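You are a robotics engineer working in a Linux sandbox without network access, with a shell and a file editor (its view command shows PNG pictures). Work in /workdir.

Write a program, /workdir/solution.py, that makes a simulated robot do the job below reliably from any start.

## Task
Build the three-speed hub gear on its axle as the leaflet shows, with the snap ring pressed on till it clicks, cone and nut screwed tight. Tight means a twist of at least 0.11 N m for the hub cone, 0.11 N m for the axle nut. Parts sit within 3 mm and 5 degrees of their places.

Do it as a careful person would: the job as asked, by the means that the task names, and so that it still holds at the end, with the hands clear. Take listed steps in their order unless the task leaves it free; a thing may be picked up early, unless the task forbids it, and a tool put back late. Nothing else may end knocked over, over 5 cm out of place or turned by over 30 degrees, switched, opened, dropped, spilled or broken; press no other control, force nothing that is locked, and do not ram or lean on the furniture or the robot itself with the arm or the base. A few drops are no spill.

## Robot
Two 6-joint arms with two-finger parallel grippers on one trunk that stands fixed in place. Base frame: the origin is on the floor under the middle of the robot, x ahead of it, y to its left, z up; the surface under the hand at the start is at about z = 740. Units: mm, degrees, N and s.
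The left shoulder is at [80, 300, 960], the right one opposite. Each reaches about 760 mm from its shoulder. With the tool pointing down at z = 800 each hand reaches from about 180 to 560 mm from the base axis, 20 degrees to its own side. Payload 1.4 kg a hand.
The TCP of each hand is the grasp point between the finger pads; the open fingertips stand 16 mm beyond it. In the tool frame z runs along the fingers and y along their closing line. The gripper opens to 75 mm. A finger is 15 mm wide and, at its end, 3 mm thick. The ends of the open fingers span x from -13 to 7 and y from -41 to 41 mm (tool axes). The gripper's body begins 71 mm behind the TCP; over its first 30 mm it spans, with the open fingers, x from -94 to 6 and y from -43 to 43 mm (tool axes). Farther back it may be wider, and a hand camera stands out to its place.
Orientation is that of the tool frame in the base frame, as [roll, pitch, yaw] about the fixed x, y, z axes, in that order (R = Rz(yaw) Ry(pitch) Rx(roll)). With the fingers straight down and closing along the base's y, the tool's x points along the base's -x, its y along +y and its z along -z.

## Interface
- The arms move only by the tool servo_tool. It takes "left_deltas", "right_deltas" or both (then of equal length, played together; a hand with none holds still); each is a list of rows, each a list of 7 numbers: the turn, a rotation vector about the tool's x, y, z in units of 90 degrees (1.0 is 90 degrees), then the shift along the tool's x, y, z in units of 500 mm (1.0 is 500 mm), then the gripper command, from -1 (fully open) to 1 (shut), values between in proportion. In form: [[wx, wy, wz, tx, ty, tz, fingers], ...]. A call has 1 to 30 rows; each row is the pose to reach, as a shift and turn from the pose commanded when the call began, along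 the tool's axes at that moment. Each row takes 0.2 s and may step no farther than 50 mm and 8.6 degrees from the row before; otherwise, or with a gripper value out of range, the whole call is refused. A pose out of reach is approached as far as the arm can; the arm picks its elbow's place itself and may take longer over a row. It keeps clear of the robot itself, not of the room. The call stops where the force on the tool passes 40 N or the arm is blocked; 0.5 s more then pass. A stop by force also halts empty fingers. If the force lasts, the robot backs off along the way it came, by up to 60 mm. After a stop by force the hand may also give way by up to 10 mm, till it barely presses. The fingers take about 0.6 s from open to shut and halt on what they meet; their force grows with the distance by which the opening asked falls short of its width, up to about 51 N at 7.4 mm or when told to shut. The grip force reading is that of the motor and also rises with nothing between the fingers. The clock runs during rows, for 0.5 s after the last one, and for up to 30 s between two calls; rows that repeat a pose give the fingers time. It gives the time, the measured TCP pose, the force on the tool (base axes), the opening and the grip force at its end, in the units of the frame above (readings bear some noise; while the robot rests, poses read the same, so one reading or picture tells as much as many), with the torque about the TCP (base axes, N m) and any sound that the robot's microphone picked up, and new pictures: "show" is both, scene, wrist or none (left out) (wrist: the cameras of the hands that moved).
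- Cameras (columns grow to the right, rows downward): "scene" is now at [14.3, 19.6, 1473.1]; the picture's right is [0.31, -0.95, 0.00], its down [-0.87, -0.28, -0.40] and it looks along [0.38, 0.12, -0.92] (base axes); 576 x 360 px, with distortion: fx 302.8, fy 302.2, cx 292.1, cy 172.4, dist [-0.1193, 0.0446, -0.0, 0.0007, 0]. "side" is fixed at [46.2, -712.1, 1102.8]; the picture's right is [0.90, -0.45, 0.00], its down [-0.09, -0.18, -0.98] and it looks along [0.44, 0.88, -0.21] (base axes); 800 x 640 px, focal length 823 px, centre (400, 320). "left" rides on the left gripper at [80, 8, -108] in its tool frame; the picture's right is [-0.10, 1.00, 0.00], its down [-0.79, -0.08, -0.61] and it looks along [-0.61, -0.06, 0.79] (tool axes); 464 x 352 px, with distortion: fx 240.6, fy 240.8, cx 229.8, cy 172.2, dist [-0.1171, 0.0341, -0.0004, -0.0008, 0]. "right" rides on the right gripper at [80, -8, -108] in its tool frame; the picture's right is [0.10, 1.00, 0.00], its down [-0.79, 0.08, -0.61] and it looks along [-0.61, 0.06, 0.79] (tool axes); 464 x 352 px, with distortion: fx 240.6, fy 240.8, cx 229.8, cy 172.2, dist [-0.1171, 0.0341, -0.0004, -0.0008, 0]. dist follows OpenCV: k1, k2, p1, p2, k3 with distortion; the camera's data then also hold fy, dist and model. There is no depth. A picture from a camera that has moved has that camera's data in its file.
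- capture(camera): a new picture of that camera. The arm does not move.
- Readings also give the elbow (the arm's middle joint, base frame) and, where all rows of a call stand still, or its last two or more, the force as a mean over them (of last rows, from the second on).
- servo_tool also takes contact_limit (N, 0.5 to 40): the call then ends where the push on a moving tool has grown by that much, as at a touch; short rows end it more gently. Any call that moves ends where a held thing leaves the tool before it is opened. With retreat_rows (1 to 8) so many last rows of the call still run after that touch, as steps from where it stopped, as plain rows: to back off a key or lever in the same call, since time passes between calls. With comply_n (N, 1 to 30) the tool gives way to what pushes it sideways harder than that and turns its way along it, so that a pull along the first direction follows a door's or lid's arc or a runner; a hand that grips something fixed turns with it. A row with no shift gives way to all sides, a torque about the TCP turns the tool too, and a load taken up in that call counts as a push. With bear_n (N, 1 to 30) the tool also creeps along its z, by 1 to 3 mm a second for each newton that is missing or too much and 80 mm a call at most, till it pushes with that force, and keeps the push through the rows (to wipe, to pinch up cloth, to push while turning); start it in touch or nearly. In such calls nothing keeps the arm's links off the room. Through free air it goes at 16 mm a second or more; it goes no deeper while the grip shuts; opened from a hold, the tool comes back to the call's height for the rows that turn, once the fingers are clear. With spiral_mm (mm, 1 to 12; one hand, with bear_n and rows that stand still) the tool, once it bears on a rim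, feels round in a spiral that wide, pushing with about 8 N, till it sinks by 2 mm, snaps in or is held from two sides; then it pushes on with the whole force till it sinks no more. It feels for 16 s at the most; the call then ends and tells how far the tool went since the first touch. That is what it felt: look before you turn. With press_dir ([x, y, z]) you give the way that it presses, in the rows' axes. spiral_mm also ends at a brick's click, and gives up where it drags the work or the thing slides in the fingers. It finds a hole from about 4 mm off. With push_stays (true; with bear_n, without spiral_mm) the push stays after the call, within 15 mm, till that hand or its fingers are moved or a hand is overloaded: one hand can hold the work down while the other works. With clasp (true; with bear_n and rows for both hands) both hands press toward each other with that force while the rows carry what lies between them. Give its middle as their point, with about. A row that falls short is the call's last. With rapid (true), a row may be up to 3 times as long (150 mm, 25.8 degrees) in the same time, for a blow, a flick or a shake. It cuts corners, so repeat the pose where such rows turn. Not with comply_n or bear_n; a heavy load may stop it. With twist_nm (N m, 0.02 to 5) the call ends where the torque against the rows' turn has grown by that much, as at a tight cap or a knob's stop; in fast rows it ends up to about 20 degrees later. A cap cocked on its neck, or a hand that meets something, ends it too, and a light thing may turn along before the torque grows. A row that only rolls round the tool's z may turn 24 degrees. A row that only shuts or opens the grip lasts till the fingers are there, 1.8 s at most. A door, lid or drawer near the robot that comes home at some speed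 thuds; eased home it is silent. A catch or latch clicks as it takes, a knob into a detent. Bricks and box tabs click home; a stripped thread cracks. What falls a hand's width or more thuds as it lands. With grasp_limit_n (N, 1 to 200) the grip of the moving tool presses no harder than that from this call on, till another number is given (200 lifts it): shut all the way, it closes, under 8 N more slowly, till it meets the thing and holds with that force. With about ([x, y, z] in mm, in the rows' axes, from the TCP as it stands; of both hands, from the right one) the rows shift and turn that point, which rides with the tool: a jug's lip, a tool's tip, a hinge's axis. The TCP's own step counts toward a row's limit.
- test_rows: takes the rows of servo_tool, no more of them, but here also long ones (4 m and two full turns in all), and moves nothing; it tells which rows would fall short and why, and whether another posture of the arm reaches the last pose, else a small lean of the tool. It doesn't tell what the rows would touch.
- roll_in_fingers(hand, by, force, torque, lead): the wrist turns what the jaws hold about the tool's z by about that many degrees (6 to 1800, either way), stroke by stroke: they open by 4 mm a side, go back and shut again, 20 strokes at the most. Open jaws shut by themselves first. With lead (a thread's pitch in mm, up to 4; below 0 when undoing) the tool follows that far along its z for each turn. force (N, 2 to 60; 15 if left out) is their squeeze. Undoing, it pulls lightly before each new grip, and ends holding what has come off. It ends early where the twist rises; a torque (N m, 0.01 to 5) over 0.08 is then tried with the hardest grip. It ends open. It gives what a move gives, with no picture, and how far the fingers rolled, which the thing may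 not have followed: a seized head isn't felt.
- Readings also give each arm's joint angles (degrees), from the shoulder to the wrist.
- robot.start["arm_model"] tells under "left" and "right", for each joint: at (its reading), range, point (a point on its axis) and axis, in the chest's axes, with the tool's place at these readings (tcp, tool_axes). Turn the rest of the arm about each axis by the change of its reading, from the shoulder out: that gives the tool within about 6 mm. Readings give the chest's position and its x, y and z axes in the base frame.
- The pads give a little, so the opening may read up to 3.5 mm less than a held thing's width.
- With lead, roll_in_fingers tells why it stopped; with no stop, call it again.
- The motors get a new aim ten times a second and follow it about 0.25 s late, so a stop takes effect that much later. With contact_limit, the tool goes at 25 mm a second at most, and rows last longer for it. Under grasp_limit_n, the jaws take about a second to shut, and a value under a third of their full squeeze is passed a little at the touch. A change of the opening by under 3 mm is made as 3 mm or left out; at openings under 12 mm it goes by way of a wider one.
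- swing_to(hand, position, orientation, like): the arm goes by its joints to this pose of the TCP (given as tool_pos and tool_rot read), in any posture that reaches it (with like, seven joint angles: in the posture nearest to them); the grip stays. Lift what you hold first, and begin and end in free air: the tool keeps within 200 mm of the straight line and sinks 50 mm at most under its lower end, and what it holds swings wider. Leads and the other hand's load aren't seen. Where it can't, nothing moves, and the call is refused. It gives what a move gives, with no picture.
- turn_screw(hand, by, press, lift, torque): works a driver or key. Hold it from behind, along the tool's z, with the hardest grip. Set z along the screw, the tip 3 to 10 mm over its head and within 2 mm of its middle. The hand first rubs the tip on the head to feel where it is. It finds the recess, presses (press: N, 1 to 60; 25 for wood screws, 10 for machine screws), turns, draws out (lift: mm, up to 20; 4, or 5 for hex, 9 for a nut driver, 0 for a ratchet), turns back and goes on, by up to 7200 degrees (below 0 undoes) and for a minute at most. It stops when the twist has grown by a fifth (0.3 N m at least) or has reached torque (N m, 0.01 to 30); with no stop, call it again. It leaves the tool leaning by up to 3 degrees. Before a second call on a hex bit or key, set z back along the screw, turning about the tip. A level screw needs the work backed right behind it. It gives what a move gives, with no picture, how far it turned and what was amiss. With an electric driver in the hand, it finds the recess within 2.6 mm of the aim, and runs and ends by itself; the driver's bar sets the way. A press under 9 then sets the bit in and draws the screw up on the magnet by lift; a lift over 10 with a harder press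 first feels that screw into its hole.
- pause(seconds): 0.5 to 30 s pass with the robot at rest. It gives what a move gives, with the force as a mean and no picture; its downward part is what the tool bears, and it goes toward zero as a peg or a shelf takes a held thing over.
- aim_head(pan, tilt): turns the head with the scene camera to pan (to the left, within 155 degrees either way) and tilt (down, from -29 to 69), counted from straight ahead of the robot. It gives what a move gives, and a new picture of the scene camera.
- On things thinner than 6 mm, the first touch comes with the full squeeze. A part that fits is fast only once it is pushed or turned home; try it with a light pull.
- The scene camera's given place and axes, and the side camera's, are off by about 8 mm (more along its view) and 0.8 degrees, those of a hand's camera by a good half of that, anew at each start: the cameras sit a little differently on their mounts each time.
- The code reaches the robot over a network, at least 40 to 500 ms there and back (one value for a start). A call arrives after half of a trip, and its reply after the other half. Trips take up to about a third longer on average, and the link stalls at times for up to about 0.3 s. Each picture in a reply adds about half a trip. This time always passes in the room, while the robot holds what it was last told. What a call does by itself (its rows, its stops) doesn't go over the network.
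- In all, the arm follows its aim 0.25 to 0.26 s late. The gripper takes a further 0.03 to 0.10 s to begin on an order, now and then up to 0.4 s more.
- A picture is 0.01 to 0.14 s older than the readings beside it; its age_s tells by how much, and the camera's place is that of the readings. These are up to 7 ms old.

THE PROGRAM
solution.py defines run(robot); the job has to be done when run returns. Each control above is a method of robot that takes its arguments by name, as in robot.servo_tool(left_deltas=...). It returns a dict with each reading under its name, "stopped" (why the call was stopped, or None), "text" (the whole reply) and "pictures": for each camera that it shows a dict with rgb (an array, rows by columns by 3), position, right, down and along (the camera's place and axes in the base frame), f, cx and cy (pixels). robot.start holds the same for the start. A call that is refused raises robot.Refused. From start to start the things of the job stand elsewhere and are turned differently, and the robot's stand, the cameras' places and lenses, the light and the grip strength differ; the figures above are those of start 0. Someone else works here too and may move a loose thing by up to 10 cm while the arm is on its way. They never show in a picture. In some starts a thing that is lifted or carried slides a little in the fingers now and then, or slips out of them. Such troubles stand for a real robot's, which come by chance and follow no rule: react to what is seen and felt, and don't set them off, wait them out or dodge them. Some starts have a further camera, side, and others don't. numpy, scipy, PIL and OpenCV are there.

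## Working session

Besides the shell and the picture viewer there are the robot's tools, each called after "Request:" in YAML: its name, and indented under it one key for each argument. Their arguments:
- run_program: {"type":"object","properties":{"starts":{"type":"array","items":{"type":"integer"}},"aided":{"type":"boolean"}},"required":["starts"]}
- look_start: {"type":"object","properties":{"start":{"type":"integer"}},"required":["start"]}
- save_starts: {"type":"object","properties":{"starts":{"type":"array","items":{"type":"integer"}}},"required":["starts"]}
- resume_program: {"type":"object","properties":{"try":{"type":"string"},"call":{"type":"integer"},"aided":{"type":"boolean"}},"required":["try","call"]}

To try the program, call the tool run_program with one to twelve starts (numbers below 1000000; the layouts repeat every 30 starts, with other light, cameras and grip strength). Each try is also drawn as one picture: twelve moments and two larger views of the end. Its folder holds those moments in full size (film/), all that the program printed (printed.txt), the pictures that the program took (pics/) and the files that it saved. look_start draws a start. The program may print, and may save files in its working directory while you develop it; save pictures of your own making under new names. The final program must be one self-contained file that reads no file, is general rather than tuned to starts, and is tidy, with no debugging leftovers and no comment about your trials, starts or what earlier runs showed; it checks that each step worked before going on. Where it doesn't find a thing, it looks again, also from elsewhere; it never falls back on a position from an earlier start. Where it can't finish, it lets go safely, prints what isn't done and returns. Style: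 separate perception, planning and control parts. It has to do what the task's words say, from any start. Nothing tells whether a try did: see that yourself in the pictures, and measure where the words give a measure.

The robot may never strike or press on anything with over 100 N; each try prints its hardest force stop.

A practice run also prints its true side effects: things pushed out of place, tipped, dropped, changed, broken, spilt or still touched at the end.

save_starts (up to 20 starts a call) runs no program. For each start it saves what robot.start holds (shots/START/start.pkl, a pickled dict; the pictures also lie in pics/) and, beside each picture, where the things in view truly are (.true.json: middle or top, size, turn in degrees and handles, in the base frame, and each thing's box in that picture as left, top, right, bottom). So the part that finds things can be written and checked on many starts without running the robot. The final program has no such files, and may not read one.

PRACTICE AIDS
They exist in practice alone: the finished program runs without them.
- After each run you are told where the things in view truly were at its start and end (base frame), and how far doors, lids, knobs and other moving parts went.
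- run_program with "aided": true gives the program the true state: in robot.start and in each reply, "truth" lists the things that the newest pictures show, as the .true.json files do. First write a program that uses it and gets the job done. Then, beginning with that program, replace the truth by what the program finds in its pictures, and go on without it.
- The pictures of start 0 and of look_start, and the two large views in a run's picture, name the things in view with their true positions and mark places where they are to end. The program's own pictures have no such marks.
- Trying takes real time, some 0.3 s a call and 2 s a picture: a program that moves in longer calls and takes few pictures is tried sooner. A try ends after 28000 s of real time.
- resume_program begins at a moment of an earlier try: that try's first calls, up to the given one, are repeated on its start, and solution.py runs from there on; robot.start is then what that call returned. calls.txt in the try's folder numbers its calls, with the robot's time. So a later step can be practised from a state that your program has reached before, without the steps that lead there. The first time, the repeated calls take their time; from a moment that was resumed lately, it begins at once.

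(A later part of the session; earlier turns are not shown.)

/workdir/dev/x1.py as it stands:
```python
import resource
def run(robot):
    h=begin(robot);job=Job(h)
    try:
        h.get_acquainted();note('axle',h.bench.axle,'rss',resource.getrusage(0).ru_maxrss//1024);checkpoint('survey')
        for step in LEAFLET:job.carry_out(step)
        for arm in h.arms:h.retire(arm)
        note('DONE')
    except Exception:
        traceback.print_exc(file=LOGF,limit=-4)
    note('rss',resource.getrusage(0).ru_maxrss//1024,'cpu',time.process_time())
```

View /workdir/pics/a.png

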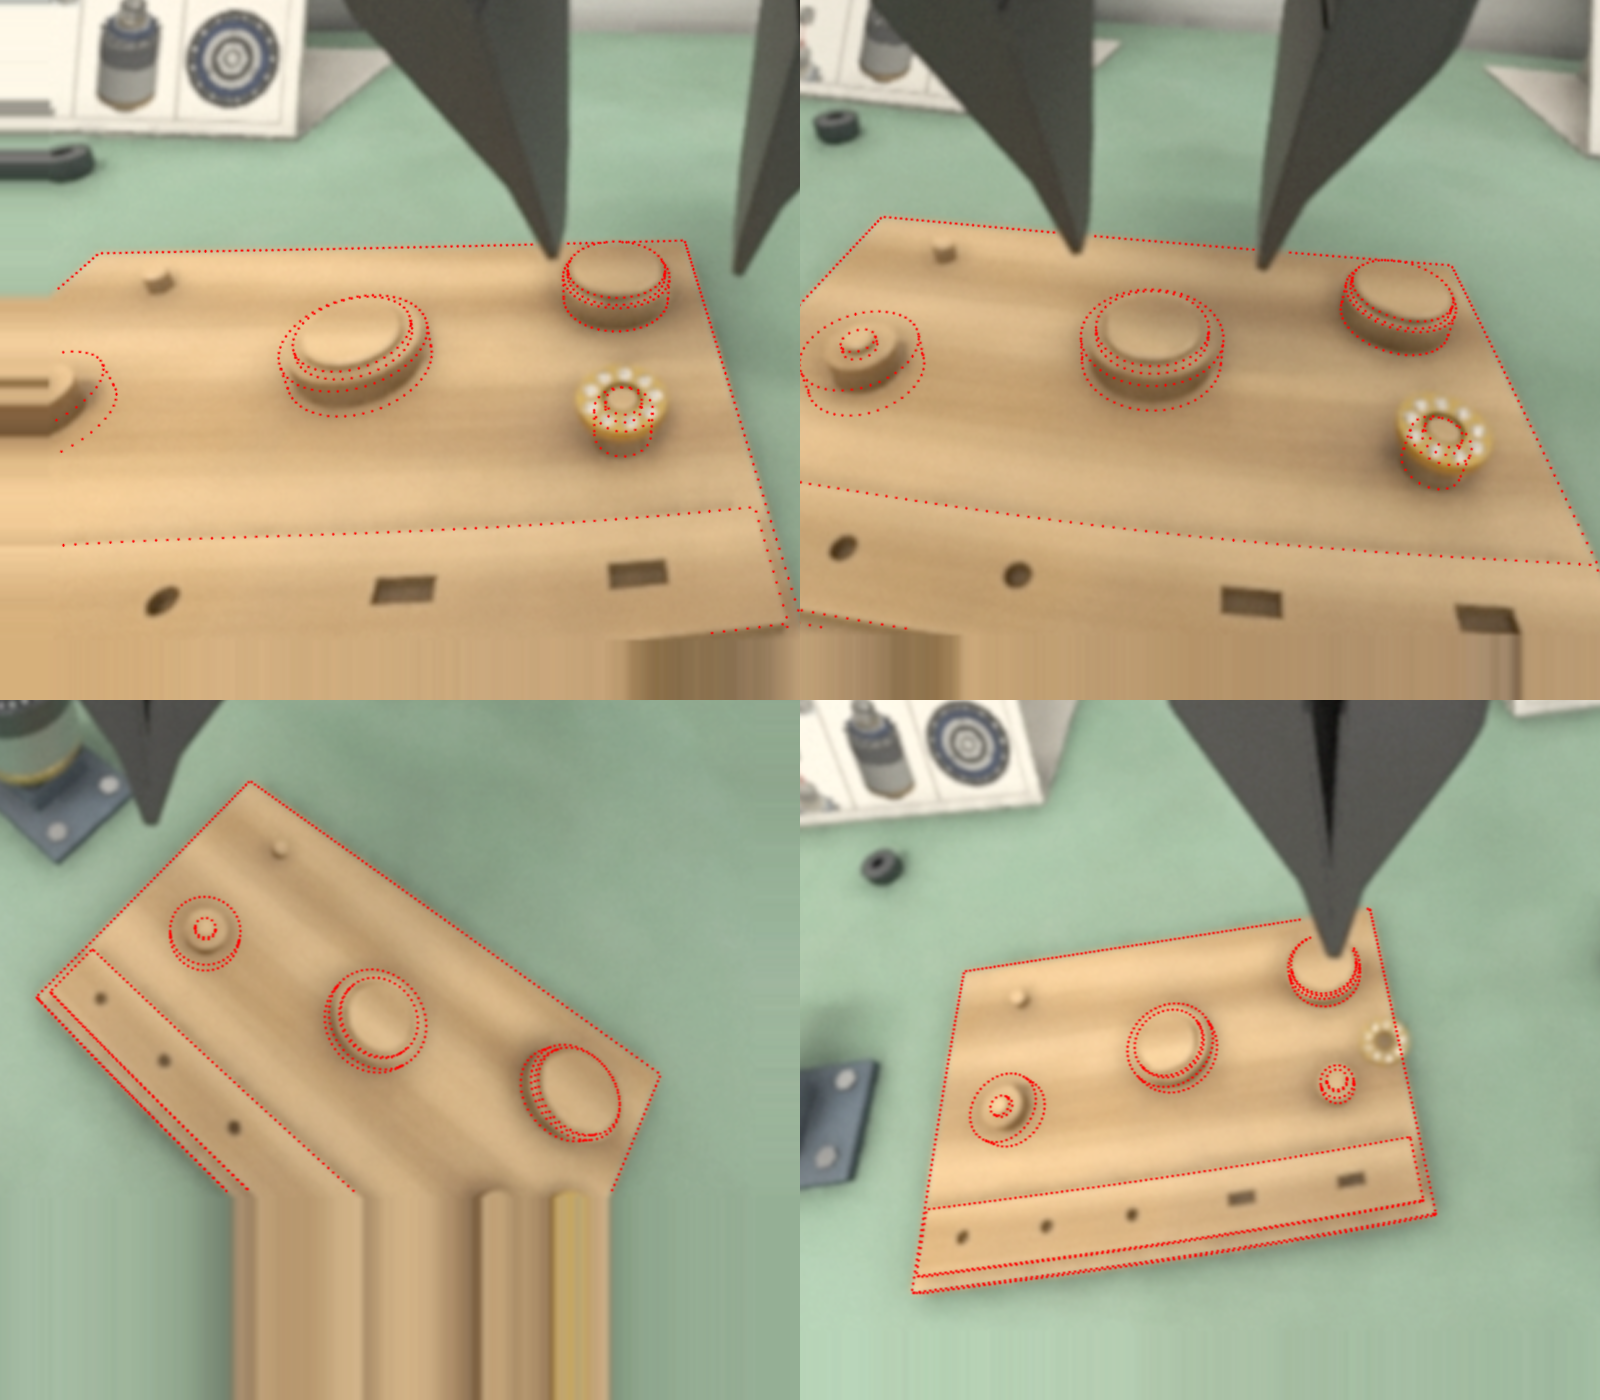

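```bash
cd /workdir; wc -l src/* dev/devkit.py dev/x1.py; ls runs | tail -12
```

```text
    14 src/00_head.py
   122 src/10_geometry.py
    83 src/20_kinematics.py
   125 src/30_shapes.py
    52 src/32_models.py
   105 src/34_parts.py
    49 src/36_leaflet.py
   291 src/40_vision.py
    46 src/42_colour.py
   129 src/45_calibration.py
   132 src/47_finding.py
   261 src/48_survey.py
   176 src/49_gauging.py
   368 src/50_planning.py
   171 src/60_arm.py
   496 src/70_handling.py
    64 src/80_job.py
    64 dev/devkit.py
    11 dev/x1.py
  2759 total
056_start1
056_start2
056_start5
056_start6
057_start39
057_start41
057_start43
057_start44
057_start46
057_start49
057_start51
057_start53
```

```bash
cd /workdir; cat src/80_job.py; cat dev/x1.py; cat dev/devkit.py
```

```text
# ---------------------------------------------------------------------------
# Control: the job
# ---------------------------------------------------------------------------

class Job:
    """Works through the leaflet, and gets over setbacks on the way."""

    def __init__(self, hands):
        self.hands = hands
        self.failures = self.shifts = 0

    @property
    def holder(self):
        return next((arm for arm in self.hands.arms if arm.load is not None), None)

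    def done(self, step):
        bench = self.hands.bench
        return bench is not None and not bench.sites(step) and all(part.secured for part in bench.built if part.kind is step.kind)

    def advance(self, step):
        """Does the next thing that the step needs."""
        hands, newest = self.hands, self.hands.bench.built[-1]
        if self.holder and self.holder.load.kind is not step.kind:
            hands.put_aside(self.holder)
        elif self.holder:
            hands.seat(self.holder, step)
        elif newest.kind is step.kind and not newest.secured:
            hands.revisit(newest)
        elif step is LEAFLET[0] and self.shifts < 4 and (part := hands.planner.endangered()):
            self.shifts += 1
            hands.shift(part)
        else:
            hands.fetch(step)

    def recover(self):
        """Frees the hands; sets down a part that keeps failing, and looks for those that are missing."""
        for arm in self.hands.arms:
            self.hands.back_out(arm)
        if self.holder:
            if self.failures % 2 == 0:
                self.hands.put_aside(self.holder)
        elif self.hands.bench.missing or self.failures % 3 == 0:
            self.hands.look_round()

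    def carry_out(self, step):
        upset, fitted = False, -1
        for _ in range(60):
            if self.done(step):
                return
            if fitted < (secured := sum(part.secured for part in self.hands.bench.built)):
                fitted, self.failures = secured, 0
            try:
                if upset:
                    self.recover()
                    checkpoint(f"recovered{Dev.calls}")
                upset = False
                self.advance(step)
            except Setback as setback:
                note("SETBACK", str(setback))
                checkpoint(f"setback{Dev.calls}")
                upset, self.failures = True, self.failures + 1
                if self.failures > 7:
                    break
        raise Setback(f"the {step.kind.name} could not be fitted")
import resource
def run(robot):
    h=begin(robot);job=Job(h)
    try:
        h.get_acquainted();note('axle',h.bench.axle,'rss',resource.getrusage(0).ru_maxrss//1024);checkpoint('survey')
        for step in LEAFLET:job.carry_out(step)
        for arm in h.arms:h.retire(arm)
        note('DONE')
    except Exception:
        traceback.print_exc(file=LOGF,limit=-4)
    note('rss',resource.getrusage(0).ru_maxrss//1024,'cpu',time.process_time())
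import pickle,sys,os,time,copyreg,traceback
np.set_printoptions(precision=2,suppress=True,linewidth=200)
NAMED={k:v for k,v in globals().items() if isinstance(v,(Kind,Shape))}
NAMED.update({k+'.shape':v.shape for k,v in list(NAMED.items()) if isinstance(v,Kind)})
NAME_OF={id(v):k for k,v in NAMED.items()}
class Dev: calls=0;robot=None;hands=None;shots=[];n=0;t0=time.time()
class Counted:
    def __init__(s,r):s.r=r;s.start=r.start;s.Refused=r.Refused
    def __getattr__(s,k):
        def f(**kw):
            try:o=getattr(s.r,k)(**kw)
            except s.Refused as e:print('  REFUSED',k,e,file=LOGF);raise
            Dev.calls+=1
            for key in o:
                if key.startswith(('left hand','right hand')) or key=='stopped' and o[key]:print('  SHORT',Dev.calls,key,o[key],file=LOGF)
            for line in o.get('text','').splitlines():
                if line.strip() and not line.startswith(('left_','right_','clock','chest','head pan','left joints','right joints','stops so far','stopped in')) and k!='capture':print('  TEXT',Dev.calls,line[:200],file=LOGF)
            return o
        return f
class P(pickle.Pickler):
    def persistent_id(s,o):
        if isinstance(o,Counted):return 'robot'
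        if isinstance(o,type) and globals().get(o.__name__) is o:return 'class '+o.__name__
        return NAME_OF.get(id(o))
    def reducer_override(s,o):
        if isinstance(o,View):return(object.__new__,(type(o),),{k:v for k,v in o.__dict__.items() if k not in('image','slopes','contrast','clear')})
        if isinstance(o,Shape):return(object.__new__,(type(o),),{k:v for k,v in o.__dict__.items() if k not in('cloud','hulls')})
        return NotImplemented
class U(pickle.Unpickler):
    def persistent_load(s,k):return Dev.robot if k=='robot' else globals()[k[6:]] if k.startswith('class ') else NAMED[k]
def dump(o,f):
    with open(f,'wb') as h:P(h,4).dump(o)
def undump(f):return U(open(f,'rb')).load()
def checkpoint(name,extra=None):
    Dev.hands.extra=extra;Dev.hands.n=Dev.n
    dump((Dev.calls,Dev.hands),f'cp_{name}.pkl');print('checkpoint',name,'call',Dev.calls,'t',round(time.time()-Dev.t0),file=LOGF,flush=True)
LOGF=sys.stdout
def note(tag,*a):
    if a and isinstance(a[0],Part):
        part,views,score=a[:3];pose=a[3] if len(a)>3 and a[3] is not None else part.pose;b=Dev.hands.bench;Dev.n+=1
        dump((tag,part.kind,pose,views,[x for x in b.bodies([part])]),f'n{Dev.n:03d}.pkl')
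        rel=untwist(pose)-np.r_[b.axle,0,0,0]
        print(f'[{Dev.n} c{Dev.calls}]',tag,part.kind.name,round(score,2),rel[:3].round(1),'tilt',(pose[:2,2]*57.3).round(1),'yaw',round(yaw_of(pose),1),*a[4:],file=LOGF,flush=True)
    else:print(f'   c{Dev.calls}',tag,*[round(x,1) if isinstance(x,float) else x.round(1) if isinstance(x,np.ndarray) else x for x in a],file=LOGF,flush=True)
def _follow(s,path,*a,_f=Arm.follow,**k):
    _f(s,path,*a,**k)
    with open('moves.txt','a') as f:print(Dev.calls,s.sign,int(s.load is not None),len(path),*np.r_[s.aim,s.trim,s.lead,s.posture.joints,s.play].round(3),file=f)
Arm.follow=_follow
def _measure(s,*a,_f=Gauge.measure):
    if Dev.robot:dump((s,a),f'g{Dev.n+1:03d}.pkl')
    return _f(s,*a)
Gauge.measure=_measure
Arm.heard=""
def begin(robot,resume=None):
    global LOGF
    LOGF=open('log.txt','w');Dev.robot=Counted(robot)
    if resume:
        Dev.calls,Dev.hands=undump(resume);Dev.n=getattr(Dev.hands,'n',0)
    else:Dev.hands=Hands(Dev.robot)
    return Dev.hands
def _old(s,d):
    s.__dict__.update(d)
    if len(s.errors)==24:s.errors=np.r_[s.errors,np.zeros(6)]
Body.__setstate__=_old
```

```bash
cd /workdir; cat src/70_handling.py
```

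```text
# ---------------------------------------------------------------------------
# Control: taking parts and setting them down
# ---------------------------------------------------------------------------

SWEEP = [(240, 945, -10, [(-45, 0), (-10, 0), (25, -10), (60, -25)]),
         (370, 940, -3, [(68, -25), (42, -10), (15, 25), (-12, 0), (-40, 0)]),
         (470, 930, 15, [(-25, 0), (0, -10), (20, 25), (44, -10)])]


SEARCH = [(-0.7, 0, 0), (-0.7, 0, 0), (-1, 0.5, 0), (-0.2, -0.5, 0), (-0.7, 0, 3), (-0.7, 0, -3), (0.3, 0.3, 0), (-1.7, -0.3, 0),
          (-0.7, 0, 6), (-0.7, 0, -6), (-0.7, 1, 0), (-0.7, -1, 0), (0.3, 0, 2), (-1.5, 0, -2), (-0.7, 0, 9), (-0.7, 0, -9)]
TWIST = 0.25


def arc(start, end, step=7):
    """Bearings from one to another, easing in and out."""
    return start + wrap(end - start) * eased(math.ceil(abs(wrap(end - start)) / step) + 2)


class Hands:
    """Both arms, with what they know of the bench."""

    def __init__(self, robot):
        self.arms = [Arm(robot, "left"), Arm(robot, "right")]
        self.arms[0].other, self.arms[1].other = self.arms[::-1]
        self.bench = self.planner = self.background = None
        self.sweeps = 0

    def sweep(self):
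        """Views of the whole bench; each sweep looks from other places than the one before."""
        views, (aside, out) = [], ((0, 0), (-11, 25), (7, -25))[self.sweeps % 3]
        self.sweeps += 1
        for arm in self.arms:
            for reach, height, pitch, bearings in SWEEP:
                for inward, twisted in bearings:
                    arm.swing(arm.outlook(inward + aside, reach + out, height, pitch + out / 5, twisted))
                    views.append(arm.look())
            arm.swing(arm.rest)
        return views

    def close_ups(self):
        views = []
        for arm in self.arms:
            for tool in self.planner.close_ups(arm):
                with contextlib.suppress(Setback):
                    self.travel(arm, arm.body.joints(tool))
                    views.append(arm.look())
            self.retire(arm)
        return views

    def get_acquainted(self):
        """Finds the fixture, the tray and the parts, and learns the arms' errors on the way."""
        for arm in self.arms:
            arm.reset(arm.rest)
        views = self.sweep()
        for arm in self.arms:
            arm.body.find_mount([view.picture for view in views if view.own.body is arm.body][::2], Arm.WIDE)
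        calibration = calibrate([arm.body for arm in self.arms], [view.update() for view in views])
        self.planner = Planner(Bench(calibration), self.arms)
        self.planner.bench.find_clutter(views)
        close = self.close_ups()
        dump((views, close, calibration), "survey.pkl")
        refine(calibration, close)
        self.planner.bench = self.bench = Bench(calibration)
        self.bench.take_stock([view.update() for view in views])

    def travel(self, arm, joints):
        load = None if arm.load is None else apply(arm.hold, np.concatenate(arm.load.kind.shape.hulls))
        route = self.planner.route(arm, joints, load)
        arm.reset(arm.aim)
        arm.swing(*route)

    def rise(self, arm, height, speed=40):
        arm.glide(self.planner.highest(arm, arm.goal, height), speed)

    def retire(self, arm):
        if np.abs(arm.aim - arm.rest).max() > 3:
            self.travel(arm, arm.rest)

    def close_in(self, part, way):
        """Brings the open fingers down round a part by sight, unless it proves to be turned otherwise than thought."""
        arm, planned, pitch = way.arm, azimuth_of(way.pick), round(pitch_of(way.pick))
        self.retire(arm.other)
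        hover = arm.body.joints(raised(way.pick, HOVER))
        aside = self.planner.vantage(arm, hover)
        self.travel(arm, hover + aside)
        arm.grip(way.opening)
        arm.swing(hover + 0.85 * aside)
        approach = Approach(self.bench, part, arm.look())
        arm.swing(hover)
        for attempt in range(6):
            if approach.locate(arm.look()) < 0.4:
                part.doubted = True
                raise Setback(f"the {part.kind.name} is not where it was")
            azimuth = min(grasp_azimuths(part, pitch, way.anyhow), key=lambda azimuth: abs(wrap(azimuth - planned)))
            tool = grasp(part, azimuth, pitch)
            if not attempt and (abs(wrap(azimuth - planned)) > 20 or not self.planner.reaches(arm, tool, 1)):
                return False
            miss = rot(-UP * azimuth) @ (apply(arm.tool, FINGERTIP[0]) - apply(tool, FINGERTIP[0]))
            note("closing in", miss)
            if (np.abs(miss) < np.array([2.2, 1.8, 5 if part.lying else 1.1]) + 0.4 * max(0, attempt - 2)).all():
                return True
            if not attempt:
                arm.glide(raised(tool, HOVER))
                arm.settle(raised(tool, 16), 1.5)
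                continue
            if attempt > 1 and miss[2] < 2.5 and not part.lying:
                arm.learn(0.3)
            arm.trace([raised(tool, height) for height in (10, 10, 7, 4, 2, 0.7, 0)])
        raise Setback(f"the fingers do not get round the {part.kind.name}")

    def take(self, part, way):
        """Grips a part and lifts it, unless the way has to be planned anew."""
        arm = way.arm
        if not self.close_in(part, way):
            return False
        self.grip(arm, part, arm.tool)
        (self.bench.loose if part.home is None else self.bench.on_tray).remove(part)
        part.home, part.site, part.doubts = None, None, 0
        self.rise(arm, HOVER, 60)
        arm.learn(0.5)
        return True

    @staticmethod
    def grip(arm, part, tool):
        """Shuts the fingers, which are at the tool pose, on a part."""
        arm.hold = hold_of(part, tool)
        arm.grip(0, grasp_limit_n=14 if part.lying else GRIPS[part.kind].force)
        note("gripped", arm.opening, width_in(part.kind, arm.hold))
        if not -3.6 < arm.opening - width_in(part.kind, arm.hold) < 2.5:
            raise Setback(f"the fingers missed the {part.kind.name}")
        arm.load = part

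    def set_down(self, arm, tool):
        """Lowers the held part, at a tool pose, till it rests on the bench."""
        part = arm.load
        tool = raised(tool, TABLE - apply(tool @ arm.hold, np.concatenate(part.kind.shape.hulls))[:, 2].min())
        self.retire(arm.other)
        self.travel(arm, arm.body.joints(raised(tool, HOVER)))
        arm.settle(raised(tool, 10), 1.5)
        yielding = UP + 0.7 * math.sin(math.radians(2 * pitch_of(tool))) * direction(azimuth_of(tool))
        for height in np.arange(3, -10, -1.0):
            arm.glide(raised(tool, height), 15)
            note("down", height, (arm.tool @ arm.hold - tool @ arm.hold)[:3, 3])
            if (arm.tool @ arm.hold - raised(tool, height) @ arm.hold)[:3, 3] @ yielding > 1.8:
                break
        part.pose = settled(part.kind, arm.tool @ arm.hold)
        self.let_go(arm)
        self.bench.loose.append(part)
        self.rise(arm, HOVER)

    def views(self, arm):
        """A view by the working hand and one by the watching hand."""
        views = [arm.look(), arm.other.look(still=True)]
        views[1].attend(self.background, [one.body for one in self.bench.built])
        return views

    def gauge(self, arm, free=(), known=True):
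        """Measures the held part and the free parts of the stack; gives the hold with the hand's own error in it."""
        part, views = arm.load, self.views(arm)
        gauge = Gauge(self.bench, views, apply(arm.tool, FINGERTIP[0]), free)
        good = gauge.measure(part, arm.hold, known)
        note("gauge", part or free[-1], views, gauge.riders[part or free[-1]].score, None if good else gauge.riders[part or free[-1]].pose, "|", np.array([rider.score for rider in gauge.riders.values()]), round(gauge.fingers.score, 2), "" if part is None else (inv(gauge.tool) @ gauge.riders[part].pose)[:3, 3].round(1), *[(untwist(one.pose)[[0, 1, 2, 5]] - np.r_[self.bench.axle, 0]).round(1) for one in free if one is not free[-1] or part])
        if not good:
            raise Setback("the parts at the axle do not look as they should")
        if part is None:
            return inv(arm.tool) @ gauge.tool
        arm.hold = inv(gauge.tool) @ part.pose
        return inv(arm.tool) @ part.pose

    def watch(self, arm, tools, heights):
        """Brings the idle arm to where it sees the axle while this one works at the tool poses."""
        points = self.bench.axle + np.outer(heights, UP)
        joints = self.planner.lookout(arm.other, tools, points)
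        if arm.other.opening > 20:
            arm.other.grip(0)
        self.travel(arm.other, joints)
        self.background = arm.other.look()
        if arm.load is not None:
            self.background.blockers.append((arm.load.kind.shape, arm.tool @ arm.hold))

    def turn(self, arm, part, angle):
        """Turns a part on the axle, stroke by stroke."""
        grip = GRIPS[part.kind]
        arm, pitch, low, high = self.planner.stroke((arm, arm.other), part, 45, [30])
        tool = functools.partial(self.planner.on_axle, part, pitch=pitch)
        count = math.ceil(abs(angle) / (high - low))
        swept = (low + high) / 2 + angle / count * (eased(math.ceil(abs(angle) / count / 3) + 2) - 0.5)
        start = (low + high - angle / count) / 2
        note("turn", arm.side, angle, low, high, count)
        self.retire(arm.other)
        self.travel(arm, arm.body.joints(self.planner.highest(arm, tool(start), AXLE_TOP + TABLE - part.pose[2, 3])))
        arm.grip(wide_for(part.kind))
        for stroke in range(count):
            if stroke:
                arm.trace([tool(azimuth) for azimuth in swept[::-2]])
            arm.settle(tool(start), 1.5)
            arm.grip(0, grasp_limit_n=15)
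            before = azimuth_of(arm.tool)
            note("gripped", arm.opening, grip.width)
            arm.trace([tool(azimuth) for azimuth in swept])
            self.bench.move(part, turned(part.pose, UP * wrap(azimuth_of(arm.tool) - before), part.pose[:3, 3]))
            note("turned", untwist(inv(arm.goal) @ arm.tool), yaw_of(part.pose))
            arm.grip(wide_for(part.kind))
        self.rise(arm, AXLE_TOP + TABLE - part.pose[2, 3], 100)

    def present(self, arm, step, hold):
        """An empty site of the step that the arm can reach with this hold, turned toward it if need be."""
        for _ in range(3):
            sites, room = self.bench.sites(step), self.planner.room()
            for site in sites:
                if self.planner.placing(arm, room, site, hold, [GAP_AT_AXLE]) is not None:
                    return site
            if not sites[0].step.eccentric:
                break
            facing = heading(arm.chain.base - self.bench.axle)
            angle = min((wrap(facing - heading(site.seat()[:3, 3] - self.bench.axle)) for site in sites), key=abs)
            self.turn(arm, sites[0].movable[0], angle - np.clip(angle, -15, 15))
        raise Setback(f"the {step.kind.name} cannot be brought to its place")

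    def bring(self, arm, site):
        """Carries the held part over the axle and gauges it there, under the other hand's eye; gives the hold."""
        step, place = site.step, self.planner.placing(arm, self.planner.room([arm.load]), site, arm.hold)
        if place is None:
            raise Setback(f"the {step.kind.name} is held so that it cannot be seated")
        above = self.planner.highest(arm, place, AXLE_TOP + 12 - step.height)
        waiting = shifted(raised(above, 14), direction(azimuth_of(place)) * -35)
        self.travel(arm, arm.body.joints(waiting))
        self.watch(arm, [waiting, above, between(above, place, 0.5), place], (30, step.height, AXLE_TOP + 20))
        arm.glide(above)
        hold = self.gauge(arm, site.movable, known=False)
        note("hold", untwist(arm.hold)[:3], untwist(inv(grasp(Part(step.kind, upright(UP * 900)), 0, pitch_of(arm.tool))) @ upright(UP * 900))[:3])
        if not self.planner.seats(arm, self.planner.room(), step, site.seat(yaw_of(arm.load.pose)) @ inv(arm.hold), GRAZING):
            raise Setback(f"the {step.kind.name} has shifted in the fingers")
        return hold

    def line_up(self, arm, tool, within):
        """Comes down to just above a tool pose, again and again till the readings put the hand within so much of it."""
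        point = FINGERTIP[0] if arm.load is None else arm.hold[:3, 3]
        for _ in range(6):
            arm.trace([raised(tool, 7)] * 2 + [raised(tool, height) for height in (5, 3.5, 2.5)])
            miss = rot(-UP * azimuth_of(tool)) @ (apply(arm.tool, point) - apply(raised(tool, 2.5), point))
            note("lined", miss)
            if (np.abs(miss) < (1.3 * within, within, 1.5)).all():
                return
            if norm(miss) > 8:
                raise Setback(f"the {arm.side} hand is held up")
            arm.learn(0.2 if norm(miss) < 2 else 0.4)

    def enter(self, arm, site, entry, hold):
        """Gets the held part's foot past a height at which the fit becomes tight; gives the hold."""
        part = arm.load

        def tool(height, offset=(0, 0, 0)):
            outward, across, turn = offset
            seat = site.seat(yaw_of(part.pose), entry + height) @ upright((0, 0, 0), turn * (site.step.period == 120))
            return shifted(seat, rot(UP * azimuth_of(arm.goal)) @ (outward, across, 0)) @ inv(hold)

        if site.step.eccentric and part.pose[2, 3] - TABLE > entry + 20:
            arm.glide(tool(part.pose[2, 3] - TABLE - entry - 3, (-5, 0, 0)))
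            arm.glide(tool(9, (-5, 0, 0)))
        for attempt, offset in enumerate(SEARCH):
            if attempt or part.pose[2, 3] - TABLE > entry + 20:
                arm.glide(tool(5, offset), 30)
                hold = self.gauge(arm, site.movable)
            self.line_up(arm, tool(0, offset), 0.7)
            arm.trace([tool(height, offset) for height in (1.5, 0.5, -0.5, -1.5, -2.5, -3.5)])
            reached = rot(-UP * azimuth_of(arm.goal)) @ (arm.tool @ hold - tool(0) @ hold)[:3, 3]
            note("ENTER", part.kind.name, entry, reached, arm.reply[arm.side + "_wrist_force"])
            if reached[2] < -1.2:
                try:
                    found = self.gauge(arm, site.movable)
                except Setback:
                    if reached[2] < -3:
                        return hold
                    raise
                miss = (part.pose - tool(0) @ hold)[:3, 3]
                if miss[2] < -1.5 and norm(miss[:2]) < 3:
                    return found
        raise Setback(f"the {part.kind.name} does not go in")

    def sink(self, arm, site, height, hold):
        """Lowers the held part bit by bit to a height; gives the height at which it rests."""
        start = (arm.goal @ hold)[2, 3] - TABLE
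        for goal in np.linspace(start, height, math.ceil(abs(start - height) / 8) + 1)[1:]:
            arm.glide(site.seat(yaw_of(arm.load.pose), goal) @ inv(hold), 20)
            if (arm.tool @ hold)[2, 3] - TABLE > goal + 3.5:
                break
        return (arm.tool @ hold)[2, 3] - TABLE

    def lower(self, arm, site, hold):
        """Lowers the held part through its fits on to its seat."""
        part, step = arm.load, site.step
        for entry in step.entries:
            hold = self.enter(arm, site, entry, hold)
        for _ in range(3):
            height = self.sink(arm, site, step.height - 1 - step.drop / 2, hold)
            seat = site.seat(yaw_of(part.pose))
            note("SEAT", part.kind.name, (arm.tool @ hold - seat)[:3, 3], arm.reply[arm.side + "_wrist_force"])
            if height < step.height + 2:
                part.pose = seat
                return
            hold = self.enter(arm, site, max(height, step.height + 3.5), hold)
        raise Setback(f"the {part.kind.name} does not go home")

    @staticmethod
    def let_go(arm):
        arm.trim = np.zeros(6)
        arm.trace([arm.tool] * 2)
        arm.grip(loose_for(arm.load.kind))
        arm.load = None

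    def shift(self, part, site=None):
        """Moves a part to a bare spot from which it is easier to take."""
        way = self.planner.detour(part, site)
        note("detour", part.kind.name, way.arm.side, pitch_of(way.pick), self.planner.askew(way.arm, way.pick), way.place[:3, 3], self.planner.askew(way.arm, way.place), way.opening)
        if self.take(part, way):
            self.set_down(way.arm, way.place)

    def fetch(self, step):
        """Takes a part of the step, or else moves it to where it can be taken."""
        site = self.bench.sites(step)[0]
        parts = sorted((part for part in self.bench.on_tray + self.bench.loose if part.kind is step.kind), key=lambda part: part.lying)
        if not parts:
            raise Setback(f"the {step.kind.name} was not found")
        part, way = next(((part, way) for part in parts if not part.lying for way in [self.planner.way(part, site)] if way), (parts[0], None))
        if way is None:
            return self.shift(part, site)
        note("way", step.kind.name, way.arm.side, pitch_of(way.pick), self.planner.askew(way.arm, way.pick), self.planner.askew(way.arm, way.place))
        self.present(way.arm, step, inv(way.pick) @ part.pose)
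        self.take(part, way)

    def seat(self, arm, step):
        """Brings the held part to a site of the step and lets it go there."""
        part, room = arm.load, self.planner.room([arm.load])
        site = next((site for site in self.bench.sites(step) if self.planner.placing(arm, room, site, arm.hold) is not None), None)
        if site is None:
            raise Setback(f"the {step.kind.name} is held so that it cannot be seated")
        part.site = site
        hold = self.bring(arm, site)
        checkpoint(f"over{len(self.bench.built)}", (arm, site, hold))
        arm.heard = arm.other.heard = ""
        self.lower(arm, site, hold)
        self.let_go(arm)
        self.bench.build_in(part)
        self.rise(arm, 25)
        self.secure(arm, part)

    def put_aside(self, arm):
        """Sets the held part down on a bare spot, as nearly upright as its hold allows."""
        axis = arm.hold[:3, 2]
        pitch = np.clip(math.degrees(math.atan2(-axis[0], -axis[2])), TIPPING, TIPPED)
        note("aside", pitch, axis)
        place = next(self.planner.set_downs(arm, arm.load, arm.hold, pitch), None)
        if place is None:
            raise Setback(f"there is no room to set the {arm.load.kind.name} down")
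        self.set_down(arm, place[0])

    def back_out(self, arm):
        """Lifts a hand straight out of whatever it was at, with its part if it still has that."""
        part, arm.load = arm.load, arm.load if arm.gripping else None
        if part is None and arm.gripping:
            arm.grip(arm.opening + 10)
        elif part and not arm.load and part.site:
            if norm((arm.tool @ arm.hold - part.site.seat())[:2, 3]) < 8:
                part.pose = part.site.seat(yaw_of(part.pose))
                self.bench.build_in(part)
        tool, arm.trim = arm.goal, np.zeros(6)
        points = apply(tool, FINGERTIP if arm.load is None else np.r_[FINGERTIP, apply(arm.hold, np.concatenate(arm.load.kind.shape.hulls))])
        clear = TABLE + (AXLE_TOP + 12 if norm((points[0] - self.bench.axle)[:2]) < 70 else 70)
        if clear > points[:, 2].min():
            self.rise(arm, clear - points[:, 2].min())

    def look_round(self):
        """Looks at the whole bench anew."""
        for arm in self.arms:
            self.retire(arm)
        views = self.sweep()
        dump(views, f"sweep{Dev.calls}.pkl")
        with contextlib.suppress(Setback):
            self.bench.follow_tray(views)
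        self.bench.take_stock(views)

    def come_to(self, part):
        """Brings an open hand to just above a part on the axle, under the other hand's eye; gives that hand's arm."""
        way = next(self.planner.safe_picks(part, pitches_for(part.kind), self.planner.room([part])), None)
        if way is None:
            raise Setback(f"no hand reaches the {part.kind.name}")
        arm, tool = way.arm, raised(way.pick, 25)
        above = self.planner.highest(arm, tool, TABLE + AXLE_TOP - 5 - part.pose[2, 3])
        self.retire(arm.other)
        self.travel(arm, arm.body.joints(above))
        arm.grip(way.opening)
        self.watch(arm, [above, tool], (30, part.pose[2, 3] - TABLE, AXLE_TOP + 20))
        self.background.blockers.append(part.body)
        arm.glide(tool)
        return arm

    def revisit(self, part):
        """Looks again for a part that was left on the stack, and takes hold of it if it sticks above its seat."""
        site, step, seen = part.site, part.site.step, []
        heights = [*np.arange(step.height - step.drop, step.height + 0.1, 2), *(one for one in step.entries if one < AXLE_TOP)]
        part.pose = site.seat(yaw_of(part.pose), max(heights))
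        arm = self.come_to(part)
        views = self.views(arm)
        for height in heights:
            part.pose = site.seat(yaw_of(part.pose), height)
            gauge = Gauge(self.bench, views, apply(arm.tool, FINGERTIP[0]), [part])
            gauge.measure(None, None, False)
            seen.append((gauge.riders[part].score, part.pose, inv(arm.tool) @ gauge.tool))
        score, part.pose, error = max(seen, key=lambda one: one[0])
        note("revisit", part, views, score, None, np.array([one[0] for one in seen]))
        if score < 0.4:
            self.bench.built.remove(part)
            raise Setback(f"the {part.kind.name} is not on the axle")
        if part.kind in (CONE, NUT, SNAP_RING) and part.pose[2, 3] - TABLE < step.height + 3 or part.seated:
            return self.secure(arm, part)
        tool = grasp(part, azimuth_of(arm.goal), pitch_of(arm.goal)) @ inv(error)
        self.line_up(arm, tool, 1)
        arm.trace([raised(tool, 1), tool])
        self.grip(arm, part, arm.tool @ error)
        self.bench.built.remove(part)
        self.back_out(arm)

    def press(self, arm, part):
        """Presses on the snap ring's top with both fingertips, ever harder, till it clicks."""
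        for _ in range(4):
            error = self.gauge(arm, [part])
            tool = raised(grasp(part, azimuth_of(arm.goal), pitch_of(arm.goal)), part.kind.height - GRIPS[part.kind].tip) @ inv(error)
            arm.grip(2 * SNAP_BORE + 2)
            arm.glide(raised(tool, 7))
            self.line_up(arm, tool, 1)
            for push in range(3, 31, 3):
                arm.trace([raised(tool, -1)] * 3, push)
                note("push", push, (arm.tool - tool)[:3, 3], arm.reply[arm.side + "_wrist_force"])
                if arm.clicked:
                    break
            arm.trace([raised(tool, height) for height in (0, 2, 8, 15)], (push / 2, 0, 0, 0))
            if arm.clicked:
                return
        raise Setback("the snap ring does not click")

    def wring(self, arm, part, tools):
        """Shuts the fingers on a threaded part, turns it through the tool poses and lets go; tells whether it resisted."""
        arm.grip(0, grasp_limit_n=60)
        if not -3.6 < arm.opening - GRIPS[part.kind].width < 3.2:
            raise Setback(f"the fingers missed the {part.kind.name}")
        try:
            arm.trace(tools, 3, twist_nm=TWIST)
            resisted = False
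        except Setback:
            resisted = True
        note("wrung", resisted, wrap(azimuth_of(arm.tool) - azimuth_of(tools[0])), arm.opening)
        part.pose = upright(part.pose[:3, 3], azimuth_of(arm.tool))
        arm.trace([arm.tool] * 2)
        arm.grip(wide_for(part.kind))
        return resisted

    def screw(self, part, seat):
        """Turns a part down its thread, stroke by stroke, till it is tight at the height of its seat."""
        arm, pitch, low, high = self.planner.stroke(self.planner.by_nearness(), part, 65, [120, 90, 60])
        tool = functools.partial(self.planner.on_axle, part, pitch=pitch)
        note("screw", arm.side, pitch, low, high)
        self.retire(arm.other)
        self.travel(arm, arm.body.joints(raised(tool(high), 30)))
        self.watch(arm, [tool(azimuth) for azimuth in np.linspace(low, high, 5)] + [tool((low + high) / 2)], (30, seat, AXLE_TOP + 10))
        self.background.blockers.append(part.body)
        arm.grip(wide_for(part.kind))
        arm.glide(tool(high), 30)
        resisted = 0
        for stroke in range(round(4500 / (high - low))):
            start = high - (high + 3 - yaw_of(part.pose)) % 60 + 3 if part.kind is NUT else high
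            arm.trace([raised(tool(azimuth), 1) for azimuth in arc(azimuth_of(arm.goal), start)] + [tool(start)] * 2)
            if stroke % 4 == 0 or resisted == 2:
                self.gauge(arm, [part])
            if resisted == 2 and part.pose[2, 3] - TABLE < seat + 1.5:
                return arm
            resisted = min(2, resisted + 1) * self.wring(arm, part, [tool(azimuth) for azimuth in arc(start, low, 3 if resisted else 7)])
        raise Setback(f"the {part.kind.name} does not screw down")

    def secure(self, arm, part):
        """Presses or screws home the part that was just let go, if it needs that, and makes sure that it sits right."""
        step = part.site.step
        if part.kind in (CONE, NUT):
            arm = self.screw(part, step.height - step.drop)
        else:
            if part.kind is SNAP_RING and not any(one.clicked for one in self.arms):
                self.press(arm, part)
            part.pose = part.site.seat(yaw_of(part.pose), step.height - step.drop)
            self.gauge(arm, [*part.carriers[::-1], part])
            if not part.seated:
                raise Setback(f"the {part.kind.name} does not sit right")
        part.secured = True
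        self.bench.true_up()
        self.rise(arm, max(0, AXLE_TOP - 5 - step.height) + 25 * (part.kind in (CONE, NUT)), 100)
        checkpoint(f"built{len(self.bench.built) - 1}")
```

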